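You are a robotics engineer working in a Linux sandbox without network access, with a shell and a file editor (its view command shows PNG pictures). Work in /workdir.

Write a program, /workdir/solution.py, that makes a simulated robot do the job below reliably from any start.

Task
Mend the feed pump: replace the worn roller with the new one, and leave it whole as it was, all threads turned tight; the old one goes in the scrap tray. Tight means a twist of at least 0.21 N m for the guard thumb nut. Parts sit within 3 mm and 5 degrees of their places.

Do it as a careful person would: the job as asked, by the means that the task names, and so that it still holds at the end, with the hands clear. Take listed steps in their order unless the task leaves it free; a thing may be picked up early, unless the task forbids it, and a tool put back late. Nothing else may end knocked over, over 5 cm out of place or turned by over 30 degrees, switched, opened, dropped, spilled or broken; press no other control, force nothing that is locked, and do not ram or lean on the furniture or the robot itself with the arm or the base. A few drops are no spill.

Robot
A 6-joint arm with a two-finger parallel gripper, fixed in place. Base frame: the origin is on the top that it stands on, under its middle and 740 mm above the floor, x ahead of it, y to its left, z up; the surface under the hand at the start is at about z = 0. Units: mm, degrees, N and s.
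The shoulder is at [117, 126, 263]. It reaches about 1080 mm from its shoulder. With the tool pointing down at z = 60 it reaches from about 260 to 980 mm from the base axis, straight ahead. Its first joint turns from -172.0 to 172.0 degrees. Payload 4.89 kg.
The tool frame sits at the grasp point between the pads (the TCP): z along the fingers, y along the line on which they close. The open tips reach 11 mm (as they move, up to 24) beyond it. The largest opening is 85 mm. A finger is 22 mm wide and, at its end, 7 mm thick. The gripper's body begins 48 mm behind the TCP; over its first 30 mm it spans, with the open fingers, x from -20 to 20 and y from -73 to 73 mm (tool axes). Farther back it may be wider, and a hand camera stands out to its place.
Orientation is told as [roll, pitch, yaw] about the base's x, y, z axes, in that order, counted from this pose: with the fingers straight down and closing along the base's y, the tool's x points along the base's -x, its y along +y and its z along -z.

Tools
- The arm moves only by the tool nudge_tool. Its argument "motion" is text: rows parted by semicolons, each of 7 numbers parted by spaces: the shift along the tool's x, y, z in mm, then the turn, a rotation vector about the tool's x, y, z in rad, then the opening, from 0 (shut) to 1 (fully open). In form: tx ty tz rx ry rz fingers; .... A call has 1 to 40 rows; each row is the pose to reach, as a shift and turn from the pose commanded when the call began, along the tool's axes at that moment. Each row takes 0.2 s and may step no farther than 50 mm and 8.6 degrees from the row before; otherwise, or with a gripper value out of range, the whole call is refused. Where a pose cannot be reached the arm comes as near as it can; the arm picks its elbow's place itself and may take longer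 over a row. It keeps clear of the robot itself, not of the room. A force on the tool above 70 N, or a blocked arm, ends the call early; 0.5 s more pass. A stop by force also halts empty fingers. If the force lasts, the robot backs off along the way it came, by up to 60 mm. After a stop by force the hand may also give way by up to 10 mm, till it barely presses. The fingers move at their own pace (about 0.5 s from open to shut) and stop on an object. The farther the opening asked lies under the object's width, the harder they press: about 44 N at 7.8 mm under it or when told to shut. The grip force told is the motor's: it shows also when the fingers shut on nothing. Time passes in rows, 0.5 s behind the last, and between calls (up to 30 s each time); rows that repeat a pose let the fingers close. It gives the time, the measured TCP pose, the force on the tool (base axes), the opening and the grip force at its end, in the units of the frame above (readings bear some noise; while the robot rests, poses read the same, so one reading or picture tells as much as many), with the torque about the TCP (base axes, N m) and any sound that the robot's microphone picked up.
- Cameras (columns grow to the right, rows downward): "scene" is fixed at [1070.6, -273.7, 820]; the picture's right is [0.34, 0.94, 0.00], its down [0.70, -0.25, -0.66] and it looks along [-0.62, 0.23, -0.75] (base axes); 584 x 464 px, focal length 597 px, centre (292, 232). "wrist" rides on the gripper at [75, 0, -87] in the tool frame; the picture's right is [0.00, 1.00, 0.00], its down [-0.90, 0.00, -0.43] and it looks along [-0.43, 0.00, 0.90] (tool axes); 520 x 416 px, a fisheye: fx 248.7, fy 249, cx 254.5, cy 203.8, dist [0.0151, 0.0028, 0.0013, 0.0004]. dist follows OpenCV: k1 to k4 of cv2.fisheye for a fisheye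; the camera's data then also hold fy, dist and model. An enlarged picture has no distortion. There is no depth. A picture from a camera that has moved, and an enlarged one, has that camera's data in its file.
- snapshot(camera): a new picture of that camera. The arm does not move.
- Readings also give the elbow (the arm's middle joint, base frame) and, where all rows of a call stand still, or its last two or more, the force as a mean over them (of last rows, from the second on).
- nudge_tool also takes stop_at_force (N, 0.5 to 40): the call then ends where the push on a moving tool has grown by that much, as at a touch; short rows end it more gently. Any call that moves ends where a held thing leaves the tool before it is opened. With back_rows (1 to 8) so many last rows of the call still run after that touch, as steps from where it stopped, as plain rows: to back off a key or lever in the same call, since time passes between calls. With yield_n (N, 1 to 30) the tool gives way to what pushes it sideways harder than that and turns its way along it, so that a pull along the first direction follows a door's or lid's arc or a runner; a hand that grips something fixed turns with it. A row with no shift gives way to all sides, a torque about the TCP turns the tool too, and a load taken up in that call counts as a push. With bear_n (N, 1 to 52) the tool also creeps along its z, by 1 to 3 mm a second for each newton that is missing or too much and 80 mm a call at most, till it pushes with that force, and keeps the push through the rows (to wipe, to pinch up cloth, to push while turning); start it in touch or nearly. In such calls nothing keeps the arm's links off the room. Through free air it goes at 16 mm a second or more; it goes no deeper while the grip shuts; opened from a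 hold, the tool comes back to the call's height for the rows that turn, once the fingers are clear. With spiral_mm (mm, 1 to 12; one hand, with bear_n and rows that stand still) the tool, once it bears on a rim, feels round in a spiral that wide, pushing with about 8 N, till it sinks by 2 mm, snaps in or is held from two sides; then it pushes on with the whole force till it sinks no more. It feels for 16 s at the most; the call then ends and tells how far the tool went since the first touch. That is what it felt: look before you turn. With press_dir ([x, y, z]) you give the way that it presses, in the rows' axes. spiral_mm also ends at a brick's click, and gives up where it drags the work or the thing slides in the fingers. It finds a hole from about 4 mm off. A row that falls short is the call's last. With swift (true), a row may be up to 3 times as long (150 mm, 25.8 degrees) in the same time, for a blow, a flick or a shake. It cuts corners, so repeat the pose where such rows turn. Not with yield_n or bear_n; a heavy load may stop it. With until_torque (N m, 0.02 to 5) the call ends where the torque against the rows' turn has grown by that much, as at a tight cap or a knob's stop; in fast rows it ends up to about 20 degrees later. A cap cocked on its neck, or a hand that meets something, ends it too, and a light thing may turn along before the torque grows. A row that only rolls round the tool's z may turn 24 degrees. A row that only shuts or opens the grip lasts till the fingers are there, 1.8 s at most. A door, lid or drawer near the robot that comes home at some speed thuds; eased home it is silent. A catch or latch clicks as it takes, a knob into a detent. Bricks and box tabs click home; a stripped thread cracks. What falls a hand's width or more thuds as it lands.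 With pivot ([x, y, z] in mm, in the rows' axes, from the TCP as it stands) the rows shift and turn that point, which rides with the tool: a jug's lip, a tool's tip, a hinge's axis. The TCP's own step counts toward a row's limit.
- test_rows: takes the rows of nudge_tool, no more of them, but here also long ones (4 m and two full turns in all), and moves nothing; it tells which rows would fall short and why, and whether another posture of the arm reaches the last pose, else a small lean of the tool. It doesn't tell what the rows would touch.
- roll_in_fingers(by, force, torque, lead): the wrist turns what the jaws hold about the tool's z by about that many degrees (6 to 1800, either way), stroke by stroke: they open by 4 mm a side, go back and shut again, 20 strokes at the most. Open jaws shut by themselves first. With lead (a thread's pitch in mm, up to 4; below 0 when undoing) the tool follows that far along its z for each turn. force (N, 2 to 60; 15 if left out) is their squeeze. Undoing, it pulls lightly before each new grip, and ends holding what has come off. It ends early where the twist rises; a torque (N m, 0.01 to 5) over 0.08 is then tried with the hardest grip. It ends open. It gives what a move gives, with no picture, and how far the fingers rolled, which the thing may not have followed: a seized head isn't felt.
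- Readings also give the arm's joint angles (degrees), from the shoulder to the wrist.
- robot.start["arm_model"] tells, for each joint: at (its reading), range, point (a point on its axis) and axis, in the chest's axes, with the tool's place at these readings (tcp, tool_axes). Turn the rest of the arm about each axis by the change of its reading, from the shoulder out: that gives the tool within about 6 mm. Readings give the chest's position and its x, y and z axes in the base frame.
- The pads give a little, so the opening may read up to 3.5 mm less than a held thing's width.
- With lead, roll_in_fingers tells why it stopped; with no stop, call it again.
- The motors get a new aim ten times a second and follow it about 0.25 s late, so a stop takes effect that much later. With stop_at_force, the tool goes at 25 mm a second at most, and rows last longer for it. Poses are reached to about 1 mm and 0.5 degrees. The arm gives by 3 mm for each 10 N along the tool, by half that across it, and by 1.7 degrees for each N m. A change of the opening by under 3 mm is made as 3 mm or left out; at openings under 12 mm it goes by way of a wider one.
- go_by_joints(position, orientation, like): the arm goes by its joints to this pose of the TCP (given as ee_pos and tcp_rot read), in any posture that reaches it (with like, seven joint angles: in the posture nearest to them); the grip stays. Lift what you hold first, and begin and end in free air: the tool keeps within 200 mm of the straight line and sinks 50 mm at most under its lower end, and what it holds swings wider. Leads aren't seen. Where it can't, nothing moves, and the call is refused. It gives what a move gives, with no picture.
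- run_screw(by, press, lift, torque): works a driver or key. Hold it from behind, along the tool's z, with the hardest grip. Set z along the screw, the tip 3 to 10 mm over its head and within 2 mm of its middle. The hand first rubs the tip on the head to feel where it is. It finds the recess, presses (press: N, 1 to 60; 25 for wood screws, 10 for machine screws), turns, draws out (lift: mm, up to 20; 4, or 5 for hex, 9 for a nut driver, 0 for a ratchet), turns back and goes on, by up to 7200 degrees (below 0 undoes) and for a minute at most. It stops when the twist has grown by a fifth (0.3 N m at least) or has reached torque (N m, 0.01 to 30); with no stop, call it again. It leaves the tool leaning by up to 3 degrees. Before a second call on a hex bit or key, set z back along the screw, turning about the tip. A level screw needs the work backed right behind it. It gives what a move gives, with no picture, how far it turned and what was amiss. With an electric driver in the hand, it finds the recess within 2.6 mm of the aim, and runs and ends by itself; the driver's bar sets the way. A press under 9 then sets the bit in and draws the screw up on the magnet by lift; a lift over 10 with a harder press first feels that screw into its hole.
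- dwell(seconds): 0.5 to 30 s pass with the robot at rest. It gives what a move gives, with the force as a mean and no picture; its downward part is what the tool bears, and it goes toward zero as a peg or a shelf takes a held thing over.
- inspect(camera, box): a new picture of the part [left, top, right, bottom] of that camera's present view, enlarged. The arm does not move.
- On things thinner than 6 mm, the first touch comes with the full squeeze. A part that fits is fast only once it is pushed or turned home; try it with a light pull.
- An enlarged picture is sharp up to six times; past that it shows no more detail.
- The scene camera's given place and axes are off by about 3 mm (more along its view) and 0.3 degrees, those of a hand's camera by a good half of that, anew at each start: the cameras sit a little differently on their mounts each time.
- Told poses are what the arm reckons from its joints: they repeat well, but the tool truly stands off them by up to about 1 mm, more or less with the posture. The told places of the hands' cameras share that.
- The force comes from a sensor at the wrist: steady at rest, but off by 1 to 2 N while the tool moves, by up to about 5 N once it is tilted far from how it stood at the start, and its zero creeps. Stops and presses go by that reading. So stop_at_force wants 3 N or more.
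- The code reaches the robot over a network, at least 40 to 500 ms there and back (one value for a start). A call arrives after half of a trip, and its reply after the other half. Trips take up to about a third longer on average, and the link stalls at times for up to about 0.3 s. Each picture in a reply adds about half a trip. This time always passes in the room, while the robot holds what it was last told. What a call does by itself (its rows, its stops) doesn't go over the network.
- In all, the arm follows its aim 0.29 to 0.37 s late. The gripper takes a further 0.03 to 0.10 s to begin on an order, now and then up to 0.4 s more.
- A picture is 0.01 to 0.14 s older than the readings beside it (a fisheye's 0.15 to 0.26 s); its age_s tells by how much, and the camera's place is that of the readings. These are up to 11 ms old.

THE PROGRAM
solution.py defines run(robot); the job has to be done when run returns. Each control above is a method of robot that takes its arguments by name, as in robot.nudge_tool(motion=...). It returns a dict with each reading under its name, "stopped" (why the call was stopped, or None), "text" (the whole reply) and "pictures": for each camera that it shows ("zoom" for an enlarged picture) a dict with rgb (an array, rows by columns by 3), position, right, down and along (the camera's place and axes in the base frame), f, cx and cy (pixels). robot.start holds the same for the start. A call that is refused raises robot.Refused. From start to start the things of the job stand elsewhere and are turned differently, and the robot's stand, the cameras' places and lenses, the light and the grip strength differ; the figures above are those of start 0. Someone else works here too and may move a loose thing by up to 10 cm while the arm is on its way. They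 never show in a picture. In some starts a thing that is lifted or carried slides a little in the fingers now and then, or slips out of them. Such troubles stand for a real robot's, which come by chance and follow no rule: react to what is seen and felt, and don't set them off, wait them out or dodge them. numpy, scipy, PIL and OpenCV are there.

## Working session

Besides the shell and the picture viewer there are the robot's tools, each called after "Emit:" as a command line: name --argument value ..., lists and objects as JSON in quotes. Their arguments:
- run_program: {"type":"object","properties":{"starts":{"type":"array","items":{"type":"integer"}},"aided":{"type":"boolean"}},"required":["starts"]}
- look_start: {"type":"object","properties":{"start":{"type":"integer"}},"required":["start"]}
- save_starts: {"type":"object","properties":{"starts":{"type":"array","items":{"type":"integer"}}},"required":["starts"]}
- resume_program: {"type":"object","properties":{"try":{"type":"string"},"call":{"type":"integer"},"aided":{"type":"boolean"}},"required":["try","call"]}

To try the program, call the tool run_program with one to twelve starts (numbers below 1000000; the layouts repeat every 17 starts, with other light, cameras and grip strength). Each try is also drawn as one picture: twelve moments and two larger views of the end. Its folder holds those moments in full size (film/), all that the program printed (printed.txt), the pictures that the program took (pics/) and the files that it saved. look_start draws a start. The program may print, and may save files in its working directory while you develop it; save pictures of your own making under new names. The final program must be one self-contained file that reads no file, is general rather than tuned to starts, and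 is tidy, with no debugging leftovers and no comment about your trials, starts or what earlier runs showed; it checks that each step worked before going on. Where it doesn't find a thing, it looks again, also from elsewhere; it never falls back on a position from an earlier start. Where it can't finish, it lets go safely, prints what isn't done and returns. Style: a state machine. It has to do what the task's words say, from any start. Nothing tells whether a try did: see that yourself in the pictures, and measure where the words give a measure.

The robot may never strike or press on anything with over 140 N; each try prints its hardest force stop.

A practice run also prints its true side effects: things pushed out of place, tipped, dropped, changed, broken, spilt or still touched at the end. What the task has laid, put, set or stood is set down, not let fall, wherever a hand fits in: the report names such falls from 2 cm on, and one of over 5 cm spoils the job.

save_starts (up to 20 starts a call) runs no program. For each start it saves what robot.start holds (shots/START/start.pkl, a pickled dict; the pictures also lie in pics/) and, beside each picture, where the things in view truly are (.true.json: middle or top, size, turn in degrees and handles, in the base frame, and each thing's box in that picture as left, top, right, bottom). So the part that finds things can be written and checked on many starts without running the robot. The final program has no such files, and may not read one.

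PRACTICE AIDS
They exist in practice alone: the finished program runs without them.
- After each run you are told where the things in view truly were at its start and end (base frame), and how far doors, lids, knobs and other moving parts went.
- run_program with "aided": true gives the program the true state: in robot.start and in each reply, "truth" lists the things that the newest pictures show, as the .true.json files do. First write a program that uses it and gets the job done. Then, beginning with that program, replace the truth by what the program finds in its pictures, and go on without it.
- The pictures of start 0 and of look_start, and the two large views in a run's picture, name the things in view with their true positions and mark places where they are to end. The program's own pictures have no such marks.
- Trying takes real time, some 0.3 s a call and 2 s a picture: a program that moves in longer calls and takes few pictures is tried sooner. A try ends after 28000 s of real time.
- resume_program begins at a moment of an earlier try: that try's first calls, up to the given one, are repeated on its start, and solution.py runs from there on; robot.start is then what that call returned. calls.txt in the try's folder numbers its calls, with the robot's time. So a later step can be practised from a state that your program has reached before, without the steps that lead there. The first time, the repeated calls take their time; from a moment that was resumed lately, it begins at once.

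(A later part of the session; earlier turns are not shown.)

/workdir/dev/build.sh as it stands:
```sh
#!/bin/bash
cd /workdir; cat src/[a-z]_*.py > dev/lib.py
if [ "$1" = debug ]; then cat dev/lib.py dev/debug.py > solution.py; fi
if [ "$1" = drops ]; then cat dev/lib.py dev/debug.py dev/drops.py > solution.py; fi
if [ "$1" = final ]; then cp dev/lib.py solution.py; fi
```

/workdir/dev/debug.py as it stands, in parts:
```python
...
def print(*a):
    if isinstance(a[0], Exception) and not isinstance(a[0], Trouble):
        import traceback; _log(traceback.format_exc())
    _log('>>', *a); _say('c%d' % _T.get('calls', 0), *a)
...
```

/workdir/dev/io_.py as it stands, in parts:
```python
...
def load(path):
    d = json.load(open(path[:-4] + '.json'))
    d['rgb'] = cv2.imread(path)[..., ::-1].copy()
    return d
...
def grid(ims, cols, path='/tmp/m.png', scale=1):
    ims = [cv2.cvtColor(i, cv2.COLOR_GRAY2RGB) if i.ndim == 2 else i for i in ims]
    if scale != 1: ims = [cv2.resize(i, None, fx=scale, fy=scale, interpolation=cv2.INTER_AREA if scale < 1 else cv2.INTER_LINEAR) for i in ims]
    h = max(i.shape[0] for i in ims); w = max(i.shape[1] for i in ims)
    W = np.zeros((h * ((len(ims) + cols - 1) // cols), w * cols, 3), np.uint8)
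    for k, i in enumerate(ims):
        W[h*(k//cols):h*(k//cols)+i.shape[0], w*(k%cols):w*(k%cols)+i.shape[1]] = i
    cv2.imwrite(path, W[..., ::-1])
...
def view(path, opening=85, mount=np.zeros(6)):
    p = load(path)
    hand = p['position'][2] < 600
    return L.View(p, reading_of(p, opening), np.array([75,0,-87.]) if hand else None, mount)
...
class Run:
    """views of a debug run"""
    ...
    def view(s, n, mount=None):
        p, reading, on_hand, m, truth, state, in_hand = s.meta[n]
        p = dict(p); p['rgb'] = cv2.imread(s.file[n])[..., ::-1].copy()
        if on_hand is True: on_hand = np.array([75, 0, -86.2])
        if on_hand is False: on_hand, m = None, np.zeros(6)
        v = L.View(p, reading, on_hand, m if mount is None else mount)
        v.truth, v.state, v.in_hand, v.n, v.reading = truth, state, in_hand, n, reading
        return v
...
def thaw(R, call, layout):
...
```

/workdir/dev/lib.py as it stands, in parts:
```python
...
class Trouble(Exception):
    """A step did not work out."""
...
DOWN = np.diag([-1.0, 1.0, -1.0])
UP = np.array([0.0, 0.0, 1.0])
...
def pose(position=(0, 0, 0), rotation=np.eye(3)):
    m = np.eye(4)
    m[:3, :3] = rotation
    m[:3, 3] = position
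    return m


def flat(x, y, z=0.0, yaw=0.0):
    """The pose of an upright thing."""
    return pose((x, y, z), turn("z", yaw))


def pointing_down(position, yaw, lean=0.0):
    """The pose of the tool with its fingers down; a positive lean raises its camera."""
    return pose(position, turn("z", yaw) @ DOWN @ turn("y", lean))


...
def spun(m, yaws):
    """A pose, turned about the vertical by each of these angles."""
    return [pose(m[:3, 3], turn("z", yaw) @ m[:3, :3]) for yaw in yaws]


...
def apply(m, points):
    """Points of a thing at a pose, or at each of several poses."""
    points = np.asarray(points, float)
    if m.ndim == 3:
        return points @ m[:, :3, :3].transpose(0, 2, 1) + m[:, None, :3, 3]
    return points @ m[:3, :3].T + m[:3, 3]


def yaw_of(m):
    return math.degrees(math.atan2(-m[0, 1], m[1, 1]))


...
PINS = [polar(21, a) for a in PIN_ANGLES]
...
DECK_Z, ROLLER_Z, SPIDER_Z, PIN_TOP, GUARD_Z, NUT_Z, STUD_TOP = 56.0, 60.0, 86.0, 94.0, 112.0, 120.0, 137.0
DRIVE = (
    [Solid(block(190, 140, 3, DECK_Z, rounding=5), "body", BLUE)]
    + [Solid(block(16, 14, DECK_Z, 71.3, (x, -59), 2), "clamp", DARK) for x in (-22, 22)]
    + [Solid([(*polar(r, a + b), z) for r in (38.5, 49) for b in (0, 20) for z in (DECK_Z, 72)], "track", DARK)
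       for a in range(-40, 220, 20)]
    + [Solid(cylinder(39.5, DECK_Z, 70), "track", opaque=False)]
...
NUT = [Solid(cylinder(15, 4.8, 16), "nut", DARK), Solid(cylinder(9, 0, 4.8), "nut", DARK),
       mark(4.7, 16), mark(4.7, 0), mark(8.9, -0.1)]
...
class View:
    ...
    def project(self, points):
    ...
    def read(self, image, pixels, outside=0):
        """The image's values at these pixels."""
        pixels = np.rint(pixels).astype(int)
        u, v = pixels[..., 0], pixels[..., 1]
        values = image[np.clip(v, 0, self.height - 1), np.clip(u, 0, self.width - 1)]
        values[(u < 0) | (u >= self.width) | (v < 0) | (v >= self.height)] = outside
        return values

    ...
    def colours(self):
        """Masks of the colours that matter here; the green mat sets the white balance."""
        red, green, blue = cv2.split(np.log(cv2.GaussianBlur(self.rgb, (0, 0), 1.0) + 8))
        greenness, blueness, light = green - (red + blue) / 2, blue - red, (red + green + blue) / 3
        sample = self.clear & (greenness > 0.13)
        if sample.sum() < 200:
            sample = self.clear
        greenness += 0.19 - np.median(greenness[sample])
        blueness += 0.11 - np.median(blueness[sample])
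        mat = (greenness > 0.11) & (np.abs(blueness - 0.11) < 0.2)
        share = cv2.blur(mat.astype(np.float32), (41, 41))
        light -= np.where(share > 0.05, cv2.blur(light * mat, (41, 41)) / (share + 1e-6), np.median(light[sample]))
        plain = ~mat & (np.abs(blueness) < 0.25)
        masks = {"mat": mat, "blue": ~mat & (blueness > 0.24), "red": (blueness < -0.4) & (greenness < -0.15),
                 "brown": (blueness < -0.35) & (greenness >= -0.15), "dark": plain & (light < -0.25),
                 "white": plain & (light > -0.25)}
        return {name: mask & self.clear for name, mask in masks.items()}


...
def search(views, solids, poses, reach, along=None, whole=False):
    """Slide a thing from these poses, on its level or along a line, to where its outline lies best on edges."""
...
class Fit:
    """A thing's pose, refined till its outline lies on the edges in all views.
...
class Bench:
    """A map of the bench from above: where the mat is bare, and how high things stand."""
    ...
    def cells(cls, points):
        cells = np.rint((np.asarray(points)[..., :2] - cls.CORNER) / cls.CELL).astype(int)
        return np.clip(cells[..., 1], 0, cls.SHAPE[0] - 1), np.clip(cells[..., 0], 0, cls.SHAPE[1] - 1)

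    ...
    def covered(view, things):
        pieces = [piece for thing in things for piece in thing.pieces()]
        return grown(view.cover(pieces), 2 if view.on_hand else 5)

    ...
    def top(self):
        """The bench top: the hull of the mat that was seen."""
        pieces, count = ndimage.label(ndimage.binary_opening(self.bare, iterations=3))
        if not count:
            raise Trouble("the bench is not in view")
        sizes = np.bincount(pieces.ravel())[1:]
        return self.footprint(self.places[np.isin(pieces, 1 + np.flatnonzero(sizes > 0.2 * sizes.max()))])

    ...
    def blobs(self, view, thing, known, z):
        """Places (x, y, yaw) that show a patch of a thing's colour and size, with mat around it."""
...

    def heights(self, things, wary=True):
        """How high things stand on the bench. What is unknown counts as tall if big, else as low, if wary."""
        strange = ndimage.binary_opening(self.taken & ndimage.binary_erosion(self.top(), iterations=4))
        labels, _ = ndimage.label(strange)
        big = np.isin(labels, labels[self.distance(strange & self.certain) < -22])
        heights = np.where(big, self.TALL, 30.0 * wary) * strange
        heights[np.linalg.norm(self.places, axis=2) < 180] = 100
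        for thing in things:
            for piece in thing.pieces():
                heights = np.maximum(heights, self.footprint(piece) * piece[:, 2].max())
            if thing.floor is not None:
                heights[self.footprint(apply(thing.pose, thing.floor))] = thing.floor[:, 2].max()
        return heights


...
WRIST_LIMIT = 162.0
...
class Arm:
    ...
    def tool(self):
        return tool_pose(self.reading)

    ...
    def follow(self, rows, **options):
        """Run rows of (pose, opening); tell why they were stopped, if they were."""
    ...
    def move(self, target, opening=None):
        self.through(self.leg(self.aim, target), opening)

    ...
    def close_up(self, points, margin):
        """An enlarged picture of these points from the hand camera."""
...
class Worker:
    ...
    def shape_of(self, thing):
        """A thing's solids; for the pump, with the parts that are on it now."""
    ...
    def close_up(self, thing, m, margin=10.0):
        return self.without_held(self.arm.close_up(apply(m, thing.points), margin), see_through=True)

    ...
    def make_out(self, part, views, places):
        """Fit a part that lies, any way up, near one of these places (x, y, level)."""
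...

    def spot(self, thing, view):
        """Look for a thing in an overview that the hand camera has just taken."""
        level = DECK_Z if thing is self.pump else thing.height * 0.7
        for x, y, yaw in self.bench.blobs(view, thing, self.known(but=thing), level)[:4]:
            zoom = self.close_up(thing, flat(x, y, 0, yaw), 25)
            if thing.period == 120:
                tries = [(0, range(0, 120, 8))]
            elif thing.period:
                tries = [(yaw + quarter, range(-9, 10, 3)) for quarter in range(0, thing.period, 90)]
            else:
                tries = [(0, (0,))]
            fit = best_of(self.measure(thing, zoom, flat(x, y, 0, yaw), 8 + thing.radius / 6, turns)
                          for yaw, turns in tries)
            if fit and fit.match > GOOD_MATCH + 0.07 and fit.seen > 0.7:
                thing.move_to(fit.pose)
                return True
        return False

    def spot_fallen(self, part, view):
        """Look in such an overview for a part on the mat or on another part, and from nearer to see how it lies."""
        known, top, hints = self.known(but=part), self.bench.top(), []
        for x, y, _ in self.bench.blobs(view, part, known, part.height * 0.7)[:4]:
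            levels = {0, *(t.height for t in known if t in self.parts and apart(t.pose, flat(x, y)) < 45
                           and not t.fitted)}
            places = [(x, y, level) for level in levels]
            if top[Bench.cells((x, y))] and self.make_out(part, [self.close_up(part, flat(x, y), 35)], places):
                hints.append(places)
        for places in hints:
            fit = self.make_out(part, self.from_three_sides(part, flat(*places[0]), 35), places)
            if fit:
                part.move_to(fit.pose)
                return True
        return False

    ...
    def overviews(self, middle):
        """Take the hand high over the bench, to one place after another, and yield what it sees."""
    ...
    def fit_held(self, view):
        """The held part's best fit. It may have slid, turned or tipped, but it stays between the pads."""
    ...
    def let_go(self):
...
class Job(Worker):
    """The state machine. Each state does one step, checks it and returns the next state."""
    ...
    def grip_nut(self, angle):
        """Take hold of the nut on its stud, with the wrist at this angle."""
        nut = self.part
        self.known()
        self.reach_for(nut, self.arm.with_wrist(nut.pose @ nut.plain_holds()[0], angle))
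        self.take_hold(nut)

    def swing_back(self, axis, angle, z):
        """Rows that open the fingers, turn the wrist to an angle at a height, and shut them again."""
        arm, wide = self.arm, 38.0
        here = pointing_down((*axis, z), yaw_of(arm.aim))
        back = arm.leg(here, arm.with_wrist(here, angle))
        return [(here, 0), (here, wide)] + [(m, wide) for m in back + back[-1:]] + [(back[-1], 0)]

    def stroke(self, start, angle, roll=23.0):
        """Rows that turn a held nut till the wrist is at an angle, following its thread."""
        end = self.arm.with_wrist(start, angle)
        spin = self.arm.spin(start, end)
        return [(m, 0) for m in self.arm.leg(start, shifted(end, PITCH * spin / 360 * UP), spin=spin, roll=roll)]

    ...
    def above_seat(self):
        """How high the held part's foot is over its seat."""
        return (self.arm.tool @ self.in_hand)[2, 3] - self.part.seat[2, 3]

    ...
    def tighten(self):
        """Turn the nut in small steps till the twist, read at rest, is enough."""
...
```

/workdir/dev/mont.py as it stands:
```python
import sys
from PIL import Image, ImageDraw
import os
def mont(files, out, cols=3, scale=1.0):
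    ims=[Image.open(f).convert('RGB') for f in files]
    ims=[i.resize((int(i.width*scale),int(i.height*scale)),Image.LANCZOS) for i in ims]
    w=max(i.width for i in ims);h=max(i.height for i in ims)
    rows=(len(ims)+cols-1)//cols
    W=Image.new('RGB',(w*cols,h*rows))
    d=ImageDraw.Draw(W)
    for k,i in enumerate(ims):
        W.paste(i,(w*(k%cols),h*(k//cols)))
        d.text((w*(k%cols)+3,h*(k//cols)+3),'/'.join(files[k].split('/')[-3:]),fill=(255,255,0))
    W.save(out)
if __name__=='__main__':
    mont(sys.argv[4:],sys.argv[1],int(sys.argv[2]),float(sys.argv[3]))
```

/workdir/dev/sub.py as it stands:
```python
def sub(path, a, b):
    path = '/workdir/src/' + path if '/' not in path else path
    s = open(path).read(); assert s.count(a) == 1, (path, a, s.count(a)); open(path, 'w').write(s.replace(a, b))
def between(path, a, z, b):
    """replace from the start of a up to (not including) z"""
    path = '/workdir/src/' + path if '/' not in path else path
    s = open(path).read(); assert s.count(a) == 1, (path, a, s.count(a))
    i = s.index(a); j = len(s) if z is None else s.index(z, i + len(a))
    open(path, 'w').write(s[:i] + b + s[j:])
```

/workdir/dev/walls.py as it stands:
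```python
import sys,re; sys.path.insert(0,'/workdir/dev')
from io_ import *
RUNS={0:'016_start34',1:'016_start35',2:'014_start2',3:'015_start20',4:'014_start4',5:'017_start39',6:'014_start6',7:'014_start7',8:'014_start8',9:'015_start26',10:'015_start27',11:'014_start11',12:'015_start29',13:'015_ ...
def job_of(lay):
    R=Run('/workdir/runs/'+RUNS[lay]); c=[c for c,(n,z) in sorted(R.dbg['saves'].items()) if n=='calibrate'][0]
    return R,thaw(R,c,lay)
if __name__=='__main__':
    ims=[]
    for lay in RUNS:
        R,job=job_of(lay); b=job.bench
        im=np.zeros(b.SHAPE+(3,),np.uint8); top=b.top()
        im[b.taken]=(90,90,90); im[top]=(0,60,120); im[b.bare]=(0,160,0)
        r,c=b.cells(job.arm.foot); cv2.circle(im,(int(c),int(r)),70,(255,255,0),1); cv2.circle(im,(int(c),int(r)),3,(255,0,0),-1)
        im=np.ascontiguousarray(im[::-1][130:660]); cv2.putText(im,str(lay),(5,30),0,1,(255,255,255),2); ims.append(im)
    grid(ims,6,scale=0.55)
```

View /tmp/a.png

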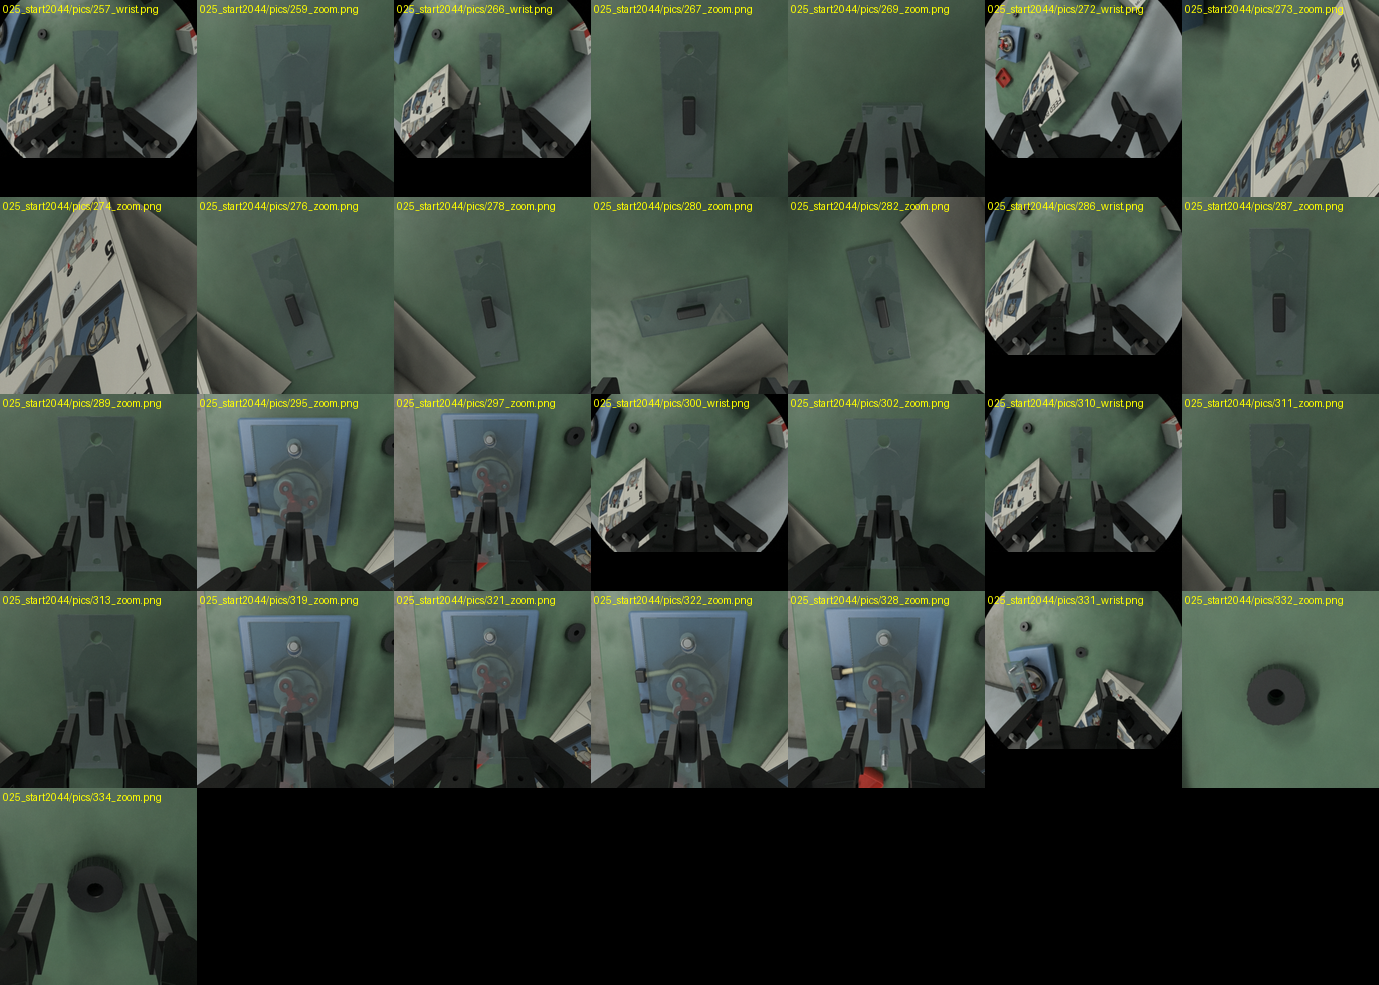

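```bash
cd /workdir/dev; cat > /tmp/p3.py <<'E'
from sub import *
sub('c_view.py','''"white": plain & (light > -0.25)}''','''"white": plain & (light > -0.25), "greenish": greenness > 0.06}''')
sub('d_things.py','''    def heights(self, things, wary=True):
''','''    def specks(self, view, part, known):
        """Places (x, y) that differ from what is around them as a part would; this holds in glare, too."""
        pixels, disc = self.pixels(view, part.height * 0.7), cv2.getStructuringElement(cv2.MORPH_ELLIPSE, (15, 15))
        shades = view.read(view.channels, pixels)
        signal = shades @ np.float32({"white": (1, 0, 0), "dark": (-1, 0, 0)}.get(part.colour, (0, -0.5, -0.5)))
        shown = view.read(view.clear & ~self.covered(view, known), pixels)
        score = cv2.morphologyEx(signal, cv2.MORPH_TOPHAT, disc) / (cv2.blur(shades[..., 0], (15, 15)) + 25)
        around = cv2.blur(view.read(view.colours()["greenish"], pixels).astype(np.float32), (21, 21))
        score = cv2.GaussianBlur(score * shown, (0, 0), 2)
        peaks = (score == cv2.dilate(score, disc)) & (score > 0.08) & (around > 0.3) & self.top()
        return list(self.places[peaks][np.argsort(-(score * around)[peaks])])

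    def heights(self, things, wary=True):
''')
E
PYTHONPATH=. python3 /tmp/p3.py && ./build.sh; cat > /tmp/t3.py <<'E'
import sys; sys.path.insert(0,'/workdir/dev')
from walls import *
from lib import *
P='/workdir/runs/025_start2042/pics/'
R,job=job_of(2); b=job.bench
for f in sorted(glob.glob(P+'*_wrist.png')):
    v=view(f)
    if v.eye[2]<400 or not 189<int(f.split('/')[-1][:3])<260: continue
    print(f[-13:],[[int(q) for q in x] for x in b.specks(v,job.new,[job.pump,job.tray])[:6]])
E
python3 /tmp/t3.py; ls -d /workdir/runs/*/dbg.pkl | wc -l; python3 - <<'E'
import sys; sys.path.insert(0,'/workdir/dev')
from io_ import *
R=Run('/workdir/runs/022_start4'); n=sorted(R.meta)[3]; print(R.meta[n][4][:4], R.meta[n][5])
E
```

```text
190_wrist.png [[405, -273], [324, 24], [645, 36], [102, -204], [606, 33], [741, 75]]
194_wrist.png [[405, -270], [321, 27], [648, 36], [102, -204], [777, 120], [738, 72]]
199_wrist.png [[402, -270], [753, -126], [726, 63], [756, 120], [375, 21], [636, 36]]
211_wrist.png [[753, -117], [318, 27], [441, 348], [447, 33], [132, -180], [405, -273]]
217_wrist.png [[405, -270], [756, -126], [729, 72], [648, 36], [684, 39], [603, 33]]
221_wrist.png [[321, 24], [405, -273], [99, -219], [471, 33], [297, 138], [645, 36]]
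226_wrist.png [[753, -126], [405, -273], [756, 111], [624, 36], [681, 39], [771, 144]]
231_wrist.png [[405, -270], [750, -126], [321, 27], [291, 231], [633, 36], [309, 108]]
235_wrist.png [[723, 75], [726, 108], [759, -129], [672, 36], [747, 258], [741, 231]]
245_wrist.png [[753, -117], [420, 288], [447, 288], [489, 291], [129, -177], [441, 33]]
248_wrist.png [[726, 87], [762, -120], [402, -273], [669, 39], [771, 321], [747, 201]]
251_wrist.png [[405, -270], [756, -129], [726, 66], [624, 33], [744, 123], [387, -132]]
254_wrist.png [[324, 24], [405, -273], [102, -210], [657, 36], [606, 33], [783, 126]]
258_wrist.png [[405, -270], [321, 24], [105, -207], [780, 123], [639, 36], [312, 111]]
43
[{'name': 'feed pump drive', 'centre': [472.0, -157.0, 69.0], 'size': [190.0, 140.0, 137.0], 'yaw': 8.0, 'tilt': 0, 'foot_top_z': [0.0, 137.0]}, {'name': 'roller', 'centre': [469.0, -136.0, 73.0], 'size': [20.0, 20.0, 26.0], 'yaw': 8.0, 'tilt': 0, 'foot_top_z': [60.0, 86.0]}, {'name': 'roller', 'centre': [456.0, -170.0, 73.0], 'size': [20.0, 20.0, 26.0], 'yaw': 8.0, 'tilt': 0, 'foot_top_z': [60.0, 86.0]}, {'name': 'roller', 'centre': [273.0, -120.0, 13.0], 'size': [20.0, 20.0, 26.0], 'yaw': -9.0, 'tilt': 0, 'foot_top_z': [0.0, 26.0]}] ('survey', None)
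```

```bash
cd /workdir/dev; cat > /tmp/t4.py <<'E'
import sys; sys.path.insert(0,'/workdir/dev')
from walls import *
from lib import *
import collections
half=int(sys.argv[1]); res=[]
for d in sorted(glob.glob('/workdir/runs/*/dbg.pkl'))[half::2]:
    d=d[:-8]
    if int(d.split('/')[-1][:3])<10: continue
    try: R=Run(d)
    except Exception as e: continue
    lay=int(d.split('start')[1])%17; saves=R.dbg['saves'] or {}
    cal=[c for c,(n,z) in sorted(saves.items()) if n=='calibrate']
    if not cal: continue
    low=0
    for n in sorted(R.meta):
        if n not in R.file or 'wrist' not in R.file[n] or not R.meta[n][4] or R.meta[n][6] is not None: continue
        high=R.meta[n][0]['position'][2]>400
        if not high:
            low+=1
            if low%2: continue
        c=max([k for k in saves if cal[0]<=k<=max(n,cal[0])])
        try: job=thaw(R,c,lay); v=R.view(n)
        except Exception as e: continue
        for t in v.truth:
            if 'centre' not in t or t.get('foot_top_z',[9])[0]>2: continue
            cands={'roller':[job.new],'worn roller':[job.worn],'rotor spider':[job.spider],'rotor guard':[job.guard],'guard thumb nut':job.nuts}.get(t['name'])
            if not cands: continue
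            job.known(); p=np.array(t['centre'])
            part=min(cands,key=lambda q:999 if q.pose is None else np.linalg.norm(q.pose[:2,3]-p[:2]))
            if not v.read(v.clear,v.project(p[None]+[[0,0,0],[15,0,0],[-15,0,0],[0,15,0],[0,-15,0]])).all() or np.linalg.norm(v.eye[:2]-p[:2])>330: continue
            known=job.known(but=part)
            if v.read(Bench.covered(v,known),v.project(p[None]))[0]: continue
            rank=lambda L:next((k for k,x in enumerate(L) if np.linalg.norm(np.array(x[:2])-p[:2])<22),9)
            res.append((t['name'],high,rank(job.bench.blobs(v,part,known,part.height*.7)),rank(job.bench.specks(v,part,known)),d,n))
pickle.dump(res,open('/tmp/r%d.pkl'%half,'wb'))
E
(timeout 560 python3 /tmp/t4.py 0 & timeout 560 python3 /tmp/t4.py 1; wait); cat > /tmp/t5.py <<'E'
import pickle,numpy as np
r=pickle.load(open('/tmp/r0.pkl','rb'))+pickle.load(open('/tmp/r1.pkl','rb'))
for k in sorted({x[:2] for x in r}):
    a=np.array([x[2:4] for x in r if x[:2]==k])
    print(k,len(a),'blobs<4 %.2f'%(a[:,0]<4).mean(),'specks<1 %.2f <2 %.2f <3 %.2f'%tuple((a[:,1]<j).mean() for j in (1,2,3)),'either %.2f'%((a[:,0]<4)|(a[:,1]<3)).mean())
print([(x[0],x[1],x[4][-12:],x[5]) for x in r if x[2]>=4 and x[3]>=3])
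E
python3 /tmp/t5.py
```

```text
('guard thumb nut', np.False_) 119 blobs<4 0.78 specks<1 0.82 <2 0.91 <3 0.98 either 0.98
('guard thumb nut', np.True_) 367 blobs<4 0.95 specks<1 0.71 <2 0.80 <3 0.96 either 0.98
('roller', np.False_) 43 blobs<4 0.79 specks<1 0.95 <2 0.95 <3 0.95 either 0.98
('roller', np.True_) 250 blobs<4 0.75 specks<1 0.92 <2 0.98 <3 0.99 either 0.99
('rotor guard', np.False_) 32 blobs<4 1.00 specks<1 0.44 <2 0.69 <3 0.84 either 1.00
('rotor guard', np.True_) 111 blobs<4 0.81 specks<1 0.52 <2 0.66 <3 0.86 either 0.95
('rotor spider', np.False_) 36 blobs<4 0.97 specks<1 1.00 <2 1.00 <3 1.00 either 1.00
('rotor spider', np.True_) 108 blobs<4 0.88 specks<1 0.96 <2 0.96 <3 0.96 either 0.96
('worn roller', np.False_) 1 blobs<4 1.00 specks<1 1.00 <2 1.00 <3 1.00 either 1.00
('worn roller', np.True_) 2 blobs<4 1.00 specks<1 1.00 <2 1.00 <3 1.00 either 1.00
[('guard thumb nut', np.False_, '/014_start10', 142), ('guard thumb nut', np.False_, '/014_start10', 180), ('rotor guard', np.True_, '/016_start36', 80), ('roller', np.True_, '/017_start34', 238), ('roller', np.False_, '/017_start34', 249), ('guard thumb nut', np.True_, '/017_start38', 148), ('roller', np.True_, '022_start117', 3), ('guard thumb nut', np.True_, 's/012_start1', 117), ('guard thumb nut', np.True_, 's/012_start1', 129), ('guard thumb nut', np.True_, 's/012_start1', 153), ('roller', np.True_, 's/012_start5', 2), ('rotor guard', np.True_, 's/012_start5', 115), ('guard thumb nut', np.True_, 's/012_start5', 117), ('rotor guard', np.True_, 's/012_start5', 127), ('guard thumb nut', np.True_, 's/012_start5', 129), ('rotor guard', np.True_, 's/012_start5', 139), ('guard thumb nut', np.True_, 's/012_start5', 141), ('rotor guard', np.True_, 's/012_start5', 151), ('rotor spider', np.True_, 's/014_start9',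 133), ('rotor spider', np.True_, 's/014_start9', 156), ('rotor spider', np.True_, 's/014_start9', 175), ('rotor spider', np.True_, 's/014_start9', 195), ('guard thumb nut', np.True_, '/017_start39', 412)]
```

```bash
cd /workdir/dev; cat > /tmp/p4.py <<'E'
from sub import *
sub('d_things.py','''        peaks = (score == cv2.dilate(score, disc)) & (score > 0.08) & (around > 0.3) & self.top()
''','''        peaks = (score == cv2.dilate(score, disc)) & (score > 0.08) & (around > 0.3)
        peaks &= self.top() & (self.heights([], wary=False) == 0)
''')
sub('f_worker.py','''    def spot(self, thing, view):
        """Look for a thing in an overview that the hand camera has just taken."""
        level = DECK_Z if thing is self.pump else thing.height * 0.7
        for x, y, yaw in self.bench.blobs(view, thing, self.known(but=thing), level)[:4]:
''','''    def likely_places(self, thing, view):
        """The places (x, y, yaw) in an overview that are worth a closer look for a thing."""
        bench, known = self.bench, self.known(but=thing)
        places = bench.blobs(view, thing, known, DECK_Z if thing is self.pump else thing.height * 0.7)[:4]
        specks = bench.specks(view, thing, known)[:3] if thing in self.parts and bench.bare.any() else []
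        return places + [(x, y, 0) for x, y in specks if all(math.dist((x, y), place[:2]) > 12 for place in places)]

    def spot(self, thing, view):
        """Look for a thing in an overview that the hand camera has just taken."""
        for x, y, yaw in self.likely_places(thing, view):
''')
sub('f_worker.py','''        for x, y, _ in self.bench.blobs(view, part, known, part.height * 0.7)[:4]:
''','''        for x, y, _ in self.likely_places(part, view):
''')
E
PYTHONPATH=. python3 /tmp/p4.py && ./build.sh && python3 lint.py; awk 'length>120' lib.py; python3 /tmp/t3.py; cat > /tmp/t6.py <<'E'
import sys; sys.path.insert(0,'/workdir/dev')
from walls import *
from lib import *
P='/workdir/runs/025_start2042/pics/'
m0=flat(570,-153,0,50)
for f in sorted(glob.glob(P+'*_zoom.png')):
    v=view(f,45)
    if v.eye[2]>400 or np.linalg.norm(v.eye[:2]-m0[:2,3])>110 or v.focal[0]>900: continue
    m=search([v],DRIVE,[m0],8)[0]; fit=Fit([v],DRIVE,m)
    if fit.match>.5 and fit.seen>.4: print(f[-12:-9],fit.pose[:2,3].round(1),round(yaw_of(fit.pose),1),round(fit.match,2),end='; ')
E
python3 /tmp/t6.py
```

```text
190_wrist.png [[405, -273], [645, 36], [102, -204], [606, 33], [741, 75], [777, 120]]
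194_wrist.png [[405, -270], [648, 36], [102, -204], [777, 120], [738, 72], [330, -201]]
199_wrist.png [[402, -270], [753, -126], [756, 120], [375, 21], [636, 36], [687, 39]]
211_wrist.png [[753, -117], [132, -180], [405, -273], [330, -198], [378, -129], [672, 42]]
217_wrist.png [[405, -270], [756, -126], [648, 36], [684, 39], [603, 33], [333, -201]]
221_wrist.png [[405, -273], [99, -219], [645, 36], [738, 72], [132, -189], [603, 33]]
226_wrist.png [[753, -126], [405, -273], [756, 111], [624, 36], [681, 39], [771, 144]]
231_wrist.png [[405, -270], [750, -126], [633, 36], [330, -201], [828, -129], [582, -6]]
235_wrist.png [[759, -129], [672, 36], [747, 258], [741, 231], [594, -6], [507, -60]]
245_wrist.png [[753, -117], [129, -177], [381, -129], [735, 63], [759, 81], [405, -276]]
248_wrist.png [[762, -120], [402, -273], [669, 39], [771, 321], [747, 201], [594, 0]]
251_wrist.png [[405, -270], [756, -129], [624, 33], [744, 123], [387, -132], [591, -6]]
254_wrist.png [[405, -273], [102, -210], [657, 36], [606, 33], [783, 126], [747, 84]]
258_wrist.png [[405, -270], [105, -207], [780, 123], [639, 36], [582, -6], [330, -201]]
114 [ 572.8 -153.7] 50.2 0.5; 203 [ 570.4 -154.5] 50.2 0.56; 205 [ 569.8 -155.5] 50.4 0.57; 265 [ 570.1 -153.9] 49.9 0.55; 267 [ 569.8 -155.6] 50.4 0.56; 329 [ 570.3 -154.1] 50.0 0.56; 331 [ 569.9 -155.5] 50.4 0.56; 393 [ 570.6 -154.7] 50.5 0.55; 395 [ 570.2 -155.4] 50.4 0.57; 459 [ 570.3 -154.7] 50.5 0.54; 461 [ 569.9 -155.5] 50.4 0.56; 500 [ 569.1 -154.6] 50.6 0.52; 
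```

```bash
cd /workdir; P=runs/025_start2042/pics; python3 dev/mont.py /tmp/a.png 4 0.65 $P/548_zoom.png $P/555_zoom.png $P/560_zoom.png $P/562_zoom.png $P/563_zoom.png $P/584_zoom.png $P/596_zoom.png $P/599_zoom.png; sed -n 505,540p runs/025_start2042/calls.txt | tr '\n' ';'
```

```text
505 957.8 s inspect;506 959.7 s nudge_tool;507 961.6 s nudge_tool;508 963.9 s nudge_tool;509 968.0 s nudge_tool;510 968.5 s inspect;511 970.5 s nudge_tool;512 971.1 s inspect;513 972.1 s inspect;514 974.1 s nudge_tool;515 976.7 s nudge_tool;516 978.4 s nudge_tool;517 982.9 s nudge_tool;518 988.8 s nudge_tool;519 992.9 s nudge_tool;520 998.7 s nudge_tool;521 1002.8 s nudge_tool;522 1008.6 s nudge_tool;523 1012.8 s nudge_tool;524 1018.6 s nudge_tool;525 1023.1 s nudge_tool;526 1028.9 s nudge_tool;527 1033.1 s nudge_tool;528 1039.0 s nudge_tool;529 1042.4 s nudge_tool;530 1043.9 s nudge_tool;531 1045.9 s nudge_tool;532 1047.5 s nudge_tool;533 1048.0 s inspect;534 1049.2 s test_rows;535 1053.7 s nudge_tool;536 1054.3 s snapshot;537 1055.1 s inspect;538 1057.9 s nudge_tool;539 1058.4 s inspect;540 1060.3 s nudge_tool;
```

View /tmp/a.png

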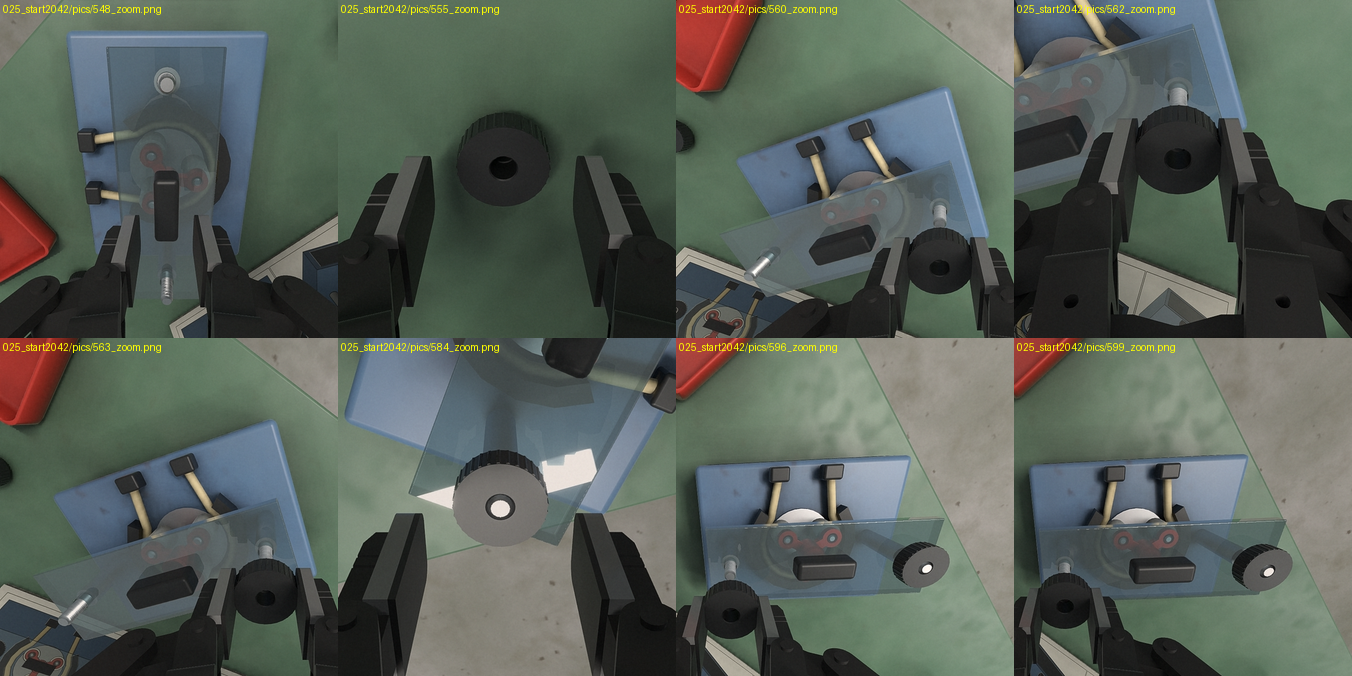

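```bash
cd /workdir/dev; cat > /tmp/t7.py <<'E'
import sys; sys.path.insert(0,'/workdir/dev')
from walls import *
from lib import *
P='/workdir/runs/025_start2042/pics/'
R,job=job_of(2); job.worn.seat=job.new.seat=flat(*PINS[2],ROLLER_Z)
for p in job.parts: p.fitted=True
job.worn.fitted=False
for n in job.nuts: n.fitted=False
solids=job.shape_of(job.pump); m0=flat(569,-153,0,50)
for n in (540,543,548,560,563,596,599,626):
    v=view(P+'%d_zoom.png'%n,45)
    m=search([v],solids,spun(m0,(-2,0,2)),8)[0]; fit=Fit([v],solids,m)
    print(n,fit.pose[:2,3].round(1),round(yaw_of(fit.pose),1),round(fit.match,2),'stud1',apply(fit.pose,(-66,0,0))[:2].round(1))
for n in (562,598):
    v=view(P+'%d_zoom.png'%n,29); job.part=job.nuts[0]; job.in_hand=pose((0,0,job.part.grip_height),DOWN)
    fit=job.fit_held(v); print(n,(np.linalg.inv(v.tool)@fit.pose)[:3,3].round(1),round(fit.match,2),v.tool[:3,3].round(1))
for n in (584,624):
    v=view(P+'%d_zoom.png'%n,41); m=m0@job.nuts[n>600].seat; m=search([v],NUT,[m],8)[0]; fit=Fit([v],NUT,m); print(n,fit.pose[:3,3].round(1),round(fit.match,2),v.tool[:3,3].round(1))
E
python3 /tmp/t7.py; python3 - <<'E'
import re,glob
for d in sorted(glob.glob('/workdir/runs/01[5-7]_start*/log.txt'))+sorted(glob.glob('/workdir/runs/022_start*/log.txt')):
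    t=open(d).read(); F=[max(abs(v) for v in eval(m[1])[:2]) for m in re.finditer(r"until_torque.*? F(\[[^]]*\])",t)]
    print(d.split('/')[-2],round(max(F or [0]),1),end='; ')
E
```

```text
540 [ 571.2 -154.9] 50.5 0.3 stud1 [ 529.1 -205.8]
543 [ 569.1 -153. ] 50.5 0.27 stud1 [ 527.1 -203.9]
548 [ 570.3 -154.4] 49.5 0.38 stud1 [ 527.4 -204.6]
560 [ 569.3 -153.8] 50.5 0.59 stud1 [ 527.3 -204.7]
563 [ 569.4 -153.6] 50.5 0.56 stud1 [ 527.4 -204.5]
596 [ 573.  -153.6] 49.9 0.45 stud1 [ 530.5 -204.1]
599 [ 572.5 -155.4] 52.6 0.36 stud1 [ 532.4 -207.8]
626 [ 566.6 -154. ] 48.5 0.51 stud1 [ 522.9 -203.4]
562 [ 0.2 -0.2 29.8] 0.97 [ 527.7 -205.5  176.8]
598 [ 5.3 -0.2 28.9] 0.96 [ 607.4 -100.7  175.5]
584 [ 528.3 -202.9  120. ] 0.33 [ 527.5 -205.   176.9]
624 [ 610.7 -102.1  120. ] 0.55 [ 610.8 -103.9  176.9]
015_start20 4.2; 015_start26 4.1; 015_start27 3.5; 015_start29 5.6; 015_start30 3.3; 015_start31 4.3; 015_start32 4.2; 015_start33 2.7; 016_start34 1.0; 016_start35 3.0; 016_start36 5.7; 016_start37 2.7; 017_start34 3.5; 017_start37 0; 017_start38 3.5; 017_start39 2.8; 022_start117 2.7; 022_start33 3.4; 022_start4 5.2; 022_start50021 3.8; 
```

```bash
cd /workdir/dev; cat > /tmp/p5.py <<'E'
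from sub import *
between('g_job.py','    def screw_on(self):','    def tighten(','''    def grip_anew(self):
        """Let go of the nut on its stud, turn the wrist back and take the nut by its middle."""
        arm, nut = self.arm, self.part
        axis = (self.pump.pose @ nut.seat)[:2, 3]
        rows = self.swing_back(axis, -WRIST_LIMIT, NUT_Z + self.above_seat() + nut.grip_height)
        arm.follow([(arm.aim, rows[1][1])] + rows[1:])
        self.in_hand = pose((0, 0, nut.grip_height), DOWN)

    def screw_on(self):
        """Run the nut down its stud; turning it off the tool's axis would drag the pump."""
        arm, nut = self.arm, self.part
        if self.in_hand is None:
            self.grip_nut(-WRIST_LIMIT)
        elif abs(self.in_hand[0, 3]) > 1.5:
            self.grip_anew()
        arm.move(pointing_down(arm.aim[:3, 3] - 0.6 * UP, yaw_of(arm.aim)))
        for _ in range(12):
            if arm.follow(self.stroke(arm.aim, WRIST_LIMIT, 23 if self.above_seat() > 1.5 else 12), until_torque=0.12):
                return self.tighten
            self.grip_anew()
        self.let_go()
        raise Trouble("the %s does not take the thread" % nut.name)

''')
E
PYTHONPATH=. python3 /tmp/p5.py && ./build.sh debug && python3 lint.py; awk 'length>120' lib.py; cat >> ../solution.py <<'E'

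_take = Job.take_hold
def _off(self, part):
    if part in self.nuts and not part.fitted:
        self.arm.move(self.arm.aim @ pose((5.5 if part is self.nuts[0] else -5.5, 0, 0)))
    _take(self, part)
Job.take_hold = _off
_cal = Job.calibrate
def _probe(self):
    nxt = _cal(self)
    if self.surveyed:
        tally = Counter()
        for view in self.overviews(self.pump.pose[:3, 3]):
            for part in (self.nuts[0], self.guard, self.spider, self.worn):
                known = self.known()
                self.known = lambda but=None: known
                for x, y, _ in self.likely_places(part, view):
                    tally['tried'] += 1
                    fit = self.make_out(part, [self.close_up(part, flat(x, y), 35)], [(x, y, 0)])
                    if fit: print('FALSE HINT', part.name, x, y, round(fit.match, 2), bool(self.bench.top()[Bench.cells((x, y))]))
                del self.known
            known = self.known()
            self.known = lambda but=None: known
            for x, y, _ in self.likely_places(self.new, view):
                tally['tried'] += 1
                fit = self.make_out(self.new, [self.close_up(self.new, flat(x, y), 35)], [(x, y, 0)])
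                if fit: print('FALSE HINT new', x, y, round(fit.match, 2), bool(self.bench.top()[Bench.cells((x, y))]))
            del self.known
        print(dict(tally))
    return nxt
Job.calibrate = _probe
E
```

```text
unused attr __name__
undefined print traceback
undefined run traceback
```

Emit:
run_program --starts '[2042,2044,2041,2047]' --aided true

```text
start 2042: the program ran to its end; ended at 1058 s after 473 calls; force stops 0; side effects: none; picture: runs/026_start2042/film.png
truly, at the start (base frame, mm): feed pump drive middle [570.0, -153.0, 69.0], turned 50.0 degrees; roller middle [554.0, -139.0, 73.0], turned 50.0 degrees; roller middle [567.0, -173.0, 73.0], turned 50.0 degrees; roller middle [326.0, -37.0, 13.0], turned 36.0 degrees; rotor spider middle [566.0, -149.0, 97.0], turned 50.0 degrees; rotor guard middle [570.0, -153.0, 125.0], turned 50.0 degrees; guard thumb nut middle [528.0, -203.0, 128.0], turned 50.0 degrees; guard thumb nut middle [612.0, -102.0, 128.0], turned 50.0 degrees; worn roller middle [590.0, -145.0, 73.0], turned 50.0 degrees; scrap tray inside top [793.0, -205.0, 4.0], turned -7.0 degrees; feed pump leaflet middle [512.0, 127.0, 133.0], turned 4.0 degrees
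truly, at the end (base frame, mm): feed pump drive middle [570.0, -152.0, 69.0], turned 50.0 degrees; roller middle [553.0, -139.0, 73.0], turned 50.0 degrees; roller middle [566.0, -173.0, 73.0], turned 50.0 degrees; roller middle [590.0, -145.0, 73.0], turned -36.0 degrees; rotor spider middle [566.0, -149.0, 97.0], turned 49.0 degrees; rotor guard middle [571.0, -152.0, 124.0], turned 50.0 degrees; guard thumb nut middle [527.0, -203.0, 128.0], turned -175.0 degrees; guard thumb nut middle [612.0, -102.0, 128.0], turned -17.0 degrees; worn roller middle [795.0, -205.0, 17.0], turned 51.0 degrees; scrap tray inside top [793.0, -205.0, 4.0], turned -7.0 degrees; scrap tray middle [793.0, -205.0, 15.0], turned -7.0 degrees
c79 FALSE HINT new 726.0 114.0 0.74 True
c136 FALSE HINT guard 672.7386474609375 424.3103942871094 0.56 False
c148 {'tried': 112}
c308 the spider is not where it was
c428 the thumb nut 1 is tight: 0.52 N m
c464 the thumb nut 2 is tight: 0.46 N m
c473 The pump is mended.

start 2044: the program ran to its end; ended at 761 s after 443 calls; force stops 0; side effects: none; picture: runs/026_start2044/film.png
truly, at the start (base frame, mm): feed pump drive middle [472.0, -157.0, 69.0], turned 8.0 degrees; roller middle [469.0, -136.0, 73.0], turned 8.0 degrees; roller middle [456.0, -170.0, 73.0], turned 8.0 degrees; roller middle [273.0, -120.0, 13.0], turned -9.0 degrees; rotor spider middle [471.0, -152.0, 97.0], turned 8.0 degrees; rotor guard middle [472.0, -157.0, 125.0], turned 8.0 degrees; guard thumb nut middle [407.0, -166.0, 128.0], turned 8.0 degrees; guard thumb nut middle [538.0, -149.0, 128.0], turned 8.0 degrees; worn roller middle [492.0, -165.0, 73.0], turned 8.0 degrees; scrap tray inside top [735.0, -202.0, 4.0], turned -32.0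 degrees
truly, at the end (base frame, mm): feed pump drive middle [472.0, -157.0, 69.0], turned 8.0 degrees; roller middle [469.0, -136.0, 73.0], turned 7.0 degrees; roller middle [455.0, -170.0, 73.0], turned 8.0 degrees; roller middle [491.0, -165.0, 73.0], turned 12.0 degrees; rotor spider middle [471.0, -152.0, 97.0], turned 7.0 degrees; rotor guard middle [472.0, -157.0, 124.0], turned 7.0 degrees; guard thumb nut middle [407.0, -166.0, 128.0], turned 161.0 degrees; guard thumb nut middle [537.0, -148.0, 128.0], turned 129.0 degrees; worn roller middle [735.0, -203.0, 17.0], turned 12.0 degrees; scrap tray inside top [735.0, -202.0, 4.0], turned -32.0 degrees; scrap tray middle [735.0, -202.0, 15.0], turned -32.0 degrees; feed pump leaflet middle [667.0, 117.0, 133.0], turned -14.0 degrees
c38 FALSE HINT new 513.0 279.0 0.61 True
c39 FALSE HINT new 630.0 -177.0 0.71 True
c60 FALSE HINT new 534.0 306.0 0.65 True
c111 FALSE HINT guard 541.5 147.0 0.55 True
c127 FALSE HINT new 801.0 -15.0 0.66 True
c148 {'tried': 112}
c393 the thumb nut 1 is tight: 0.42 N m
c434 the thumb nut 2 is tight: 0.40 N m
c443 The pump is mended.

start 2041: the program ran to its end; ended at 802 s after 414 calls; force stops 0; side effects: none; picture: runs/026_start2041/film.png
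truly, at the start (base frame, mm): feed pump drive middle [499.0, -277.0, 69.0], turned -7.0 degrees; roller middle [501.0, -257.0, 73.0], turned -7.0 degrees; roller middle [480.0, -286.0, 73.0], turned -7.0 degrees; roller middle [387.0, -437.0, 13.0], turned 141.0 degrees; rotor spider middle [500.0, -272.0, 97.0], turned -7.0 degrees; rotor guard middle [499.0, -277.0, 125.0], turned -7.0 degrees; guard thumb nut middle [433.0, -269.0, 128.0], turned -7.0 degrees; guard thumb nut middle [564.0, -286.0, 128.0], turned -7.0 degrees; worn roller middle [516.0, -290.0, 73.0], turned -7.0 degrees; scrap tray inside top [652.0, -436.0, 4.0], turned -21.0 degrees; feed pump leaflet middle [653.0, -34.0, 133.0], turned -43.0 degrees
truly, at the end (base frame, mm): feed pump drive middle [499.0, -277.0, 69.0], turned -7.0 degrees; roller middle [501.0, -256.0, 73.0], turned -7.0 degrees; roller middle [479.0, -285.0, 73.0], turned -7.0 degrees; roller middle [515.0, -290.0, 73.0], turned -151.0 degrees; rotor spider middle [499.0, -272.0, 97.0], turned -7.0 degrees; rotor guard middle [499.0, -278.0, 124.0], turned -7.0 degrees; guard thumb nut middle [433.0, -269.0, 128.0], turned 72.0 degrees; guard thumb nut middle [564.0, -285.0, 128.0], turned 85.0 degrees; worn roller middle [653.0, -436.0, 17.0], turned -7.0 degrees; scrap tray inside top [652.0, -436.0, 4.0], turned -21.0 degrees; scrap tray middle [652.0, -436.0, 15.0], turned -21.0 degrees; feed pump leaflet middle [653.0, -34.0, 133.0], turned -43.0 degrees
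c41 FALSE HINT new 552.0 255.0 0.75 True
c59 FALSE HINT new 687.0 -282.0 0.68 True
c90 FALSE HINT guard 724.4646606445312 291.4588317871094 0.64 False
c98 FALSE HINT new 660.0 -219.0 0.57 True
c141 {'tried': 105}
c369 the thumb nut 1 is tight: 0.46 N m
c405 the thumb nut 2 is tight: 0.40 N m
c414 The pump is mended.

start 2047: the program ran to its end; ended at 841 s after 430 calls; force stops 0; side effects: none; picture: runs/026_start2047/film.png
truly, at the start (base frame, mm): feed pump drive middle [588.0, -188.0, 69.0], turned 46.0 degrees; roller middle [573.0, -173.0, 73.0], turned 46.0 degrees; roller middle [583.0, -208.0, 73.0], turned 46.0 degrees; roller middle [314.0, -175.0, 13.0], turned 67.0 degrees; rotor spider middle [584.0, -184.0, 97.0], turned 46.0 degrees; rotor guard middle [588.0, -188.0, 125.0], turned 46.0 degrees; guard thumb nut middle [542.0, -235.0, 128.0], turned 46.0 degrees; guard thumb nut middle [634.0, -141.0, 128.0], turned 46.0 degrees; worn roller middle [608.0, -182.0, 73.0], turned 46.0 degrees; scrap tray inside top [847.0, -154.0, 4.0], turned 0.0 degrees
truly, at the end (base frame, mm): feed pump drive middle [587.0, -188.0, 69.0], turned 46.0 degrees; roller middle [572.0, -173.0, 73.0], turned 46.0 degrees; roller middle [582.0, -208.0, 73.0], turned 46.0 degrees; roller middle [608.0, -182.0, 73.0], turned 97.0 degrees; rotor spider middle [583.0, -184.0, 97.0], turned 47.0 degrees; rotor guard middle [587.0, -188.0, 124.0], turned 46.0 degrees; guard thumb nut middle [541.0, -235.0, 128.0], turned 144.0 degrees; guard thumb nut middle [633.0, -141.0, 128.0], turned 63.0 degrees; worn roller middle [847.0, -154.0, 17.0], turned 51.0 degrees; scrap tray inside top [847.0, -154.0, 4.0], turned 0.0 degrees;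 scrap tray middle [847.0, -154.0, 15.0], turned 0.0 degrees; feed pump leaflet middle [594.0, 106.0, 133.0], turned -10.0 degrees
c72 FALSE HINT guard 582.0 115.5 0.59 True
c83 FALSE HINT new 795.0 33.0 0.82 True
c93 FALSE HINT guard 544.0401611328125 42.98539352416992 0.55 True
c108 FALSE HINT new 786.0 -15.0 0.55 True
c110 FALSE HINT new 873.0 33.0 0.6 True
c135 FALSE HINT new 723.0 -12.0 0.6 True
c146 FALSE HINT guard 715.0946044921875 209.43243408203125 0.57 True
c158 FALSE HINT new 804.0 30.0 0.84 True
c158 {'tried': 122}
c366 the thumb nut 1 is tight: 0.50 N m
c375 the thumb nut 2 is not where it was
c421 the thumb nut 2 is tight: 0.48 N m
c430 The pump is mended.
```

```bash
cd /workdir/dev; cat > /tmp/t8.py <<'E'
import sys,re; sys.path.insert(0,'/workdir/dev')
from io_ import *
ims=[]
for s in (2042,2044,2041,2047):
    d='/workdir/runs/026_start%d'%s; R=Run(d)
    for m in re.finditer(r'c(\d+) FALSE HINT (\w+) (\S+) (\S+) (\S+) (\w+)',open(d+'/printed.txt').read()):
        im=cv2.resize(cv2.imread(R.file[int(m[1])])[...,::-1],(260,260)).copy()
        cv2.putText(im,'%d %s %s %.0f %.0f %s'%(s,m[1],m[2],float(m[3]),float(m[4]),m[5]),(2,14),0,.42,(255,255,0),1); ims.append(im)
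grid(ims,5)
E
python3 /tmp/t8.py
```

```text
(no output)
```

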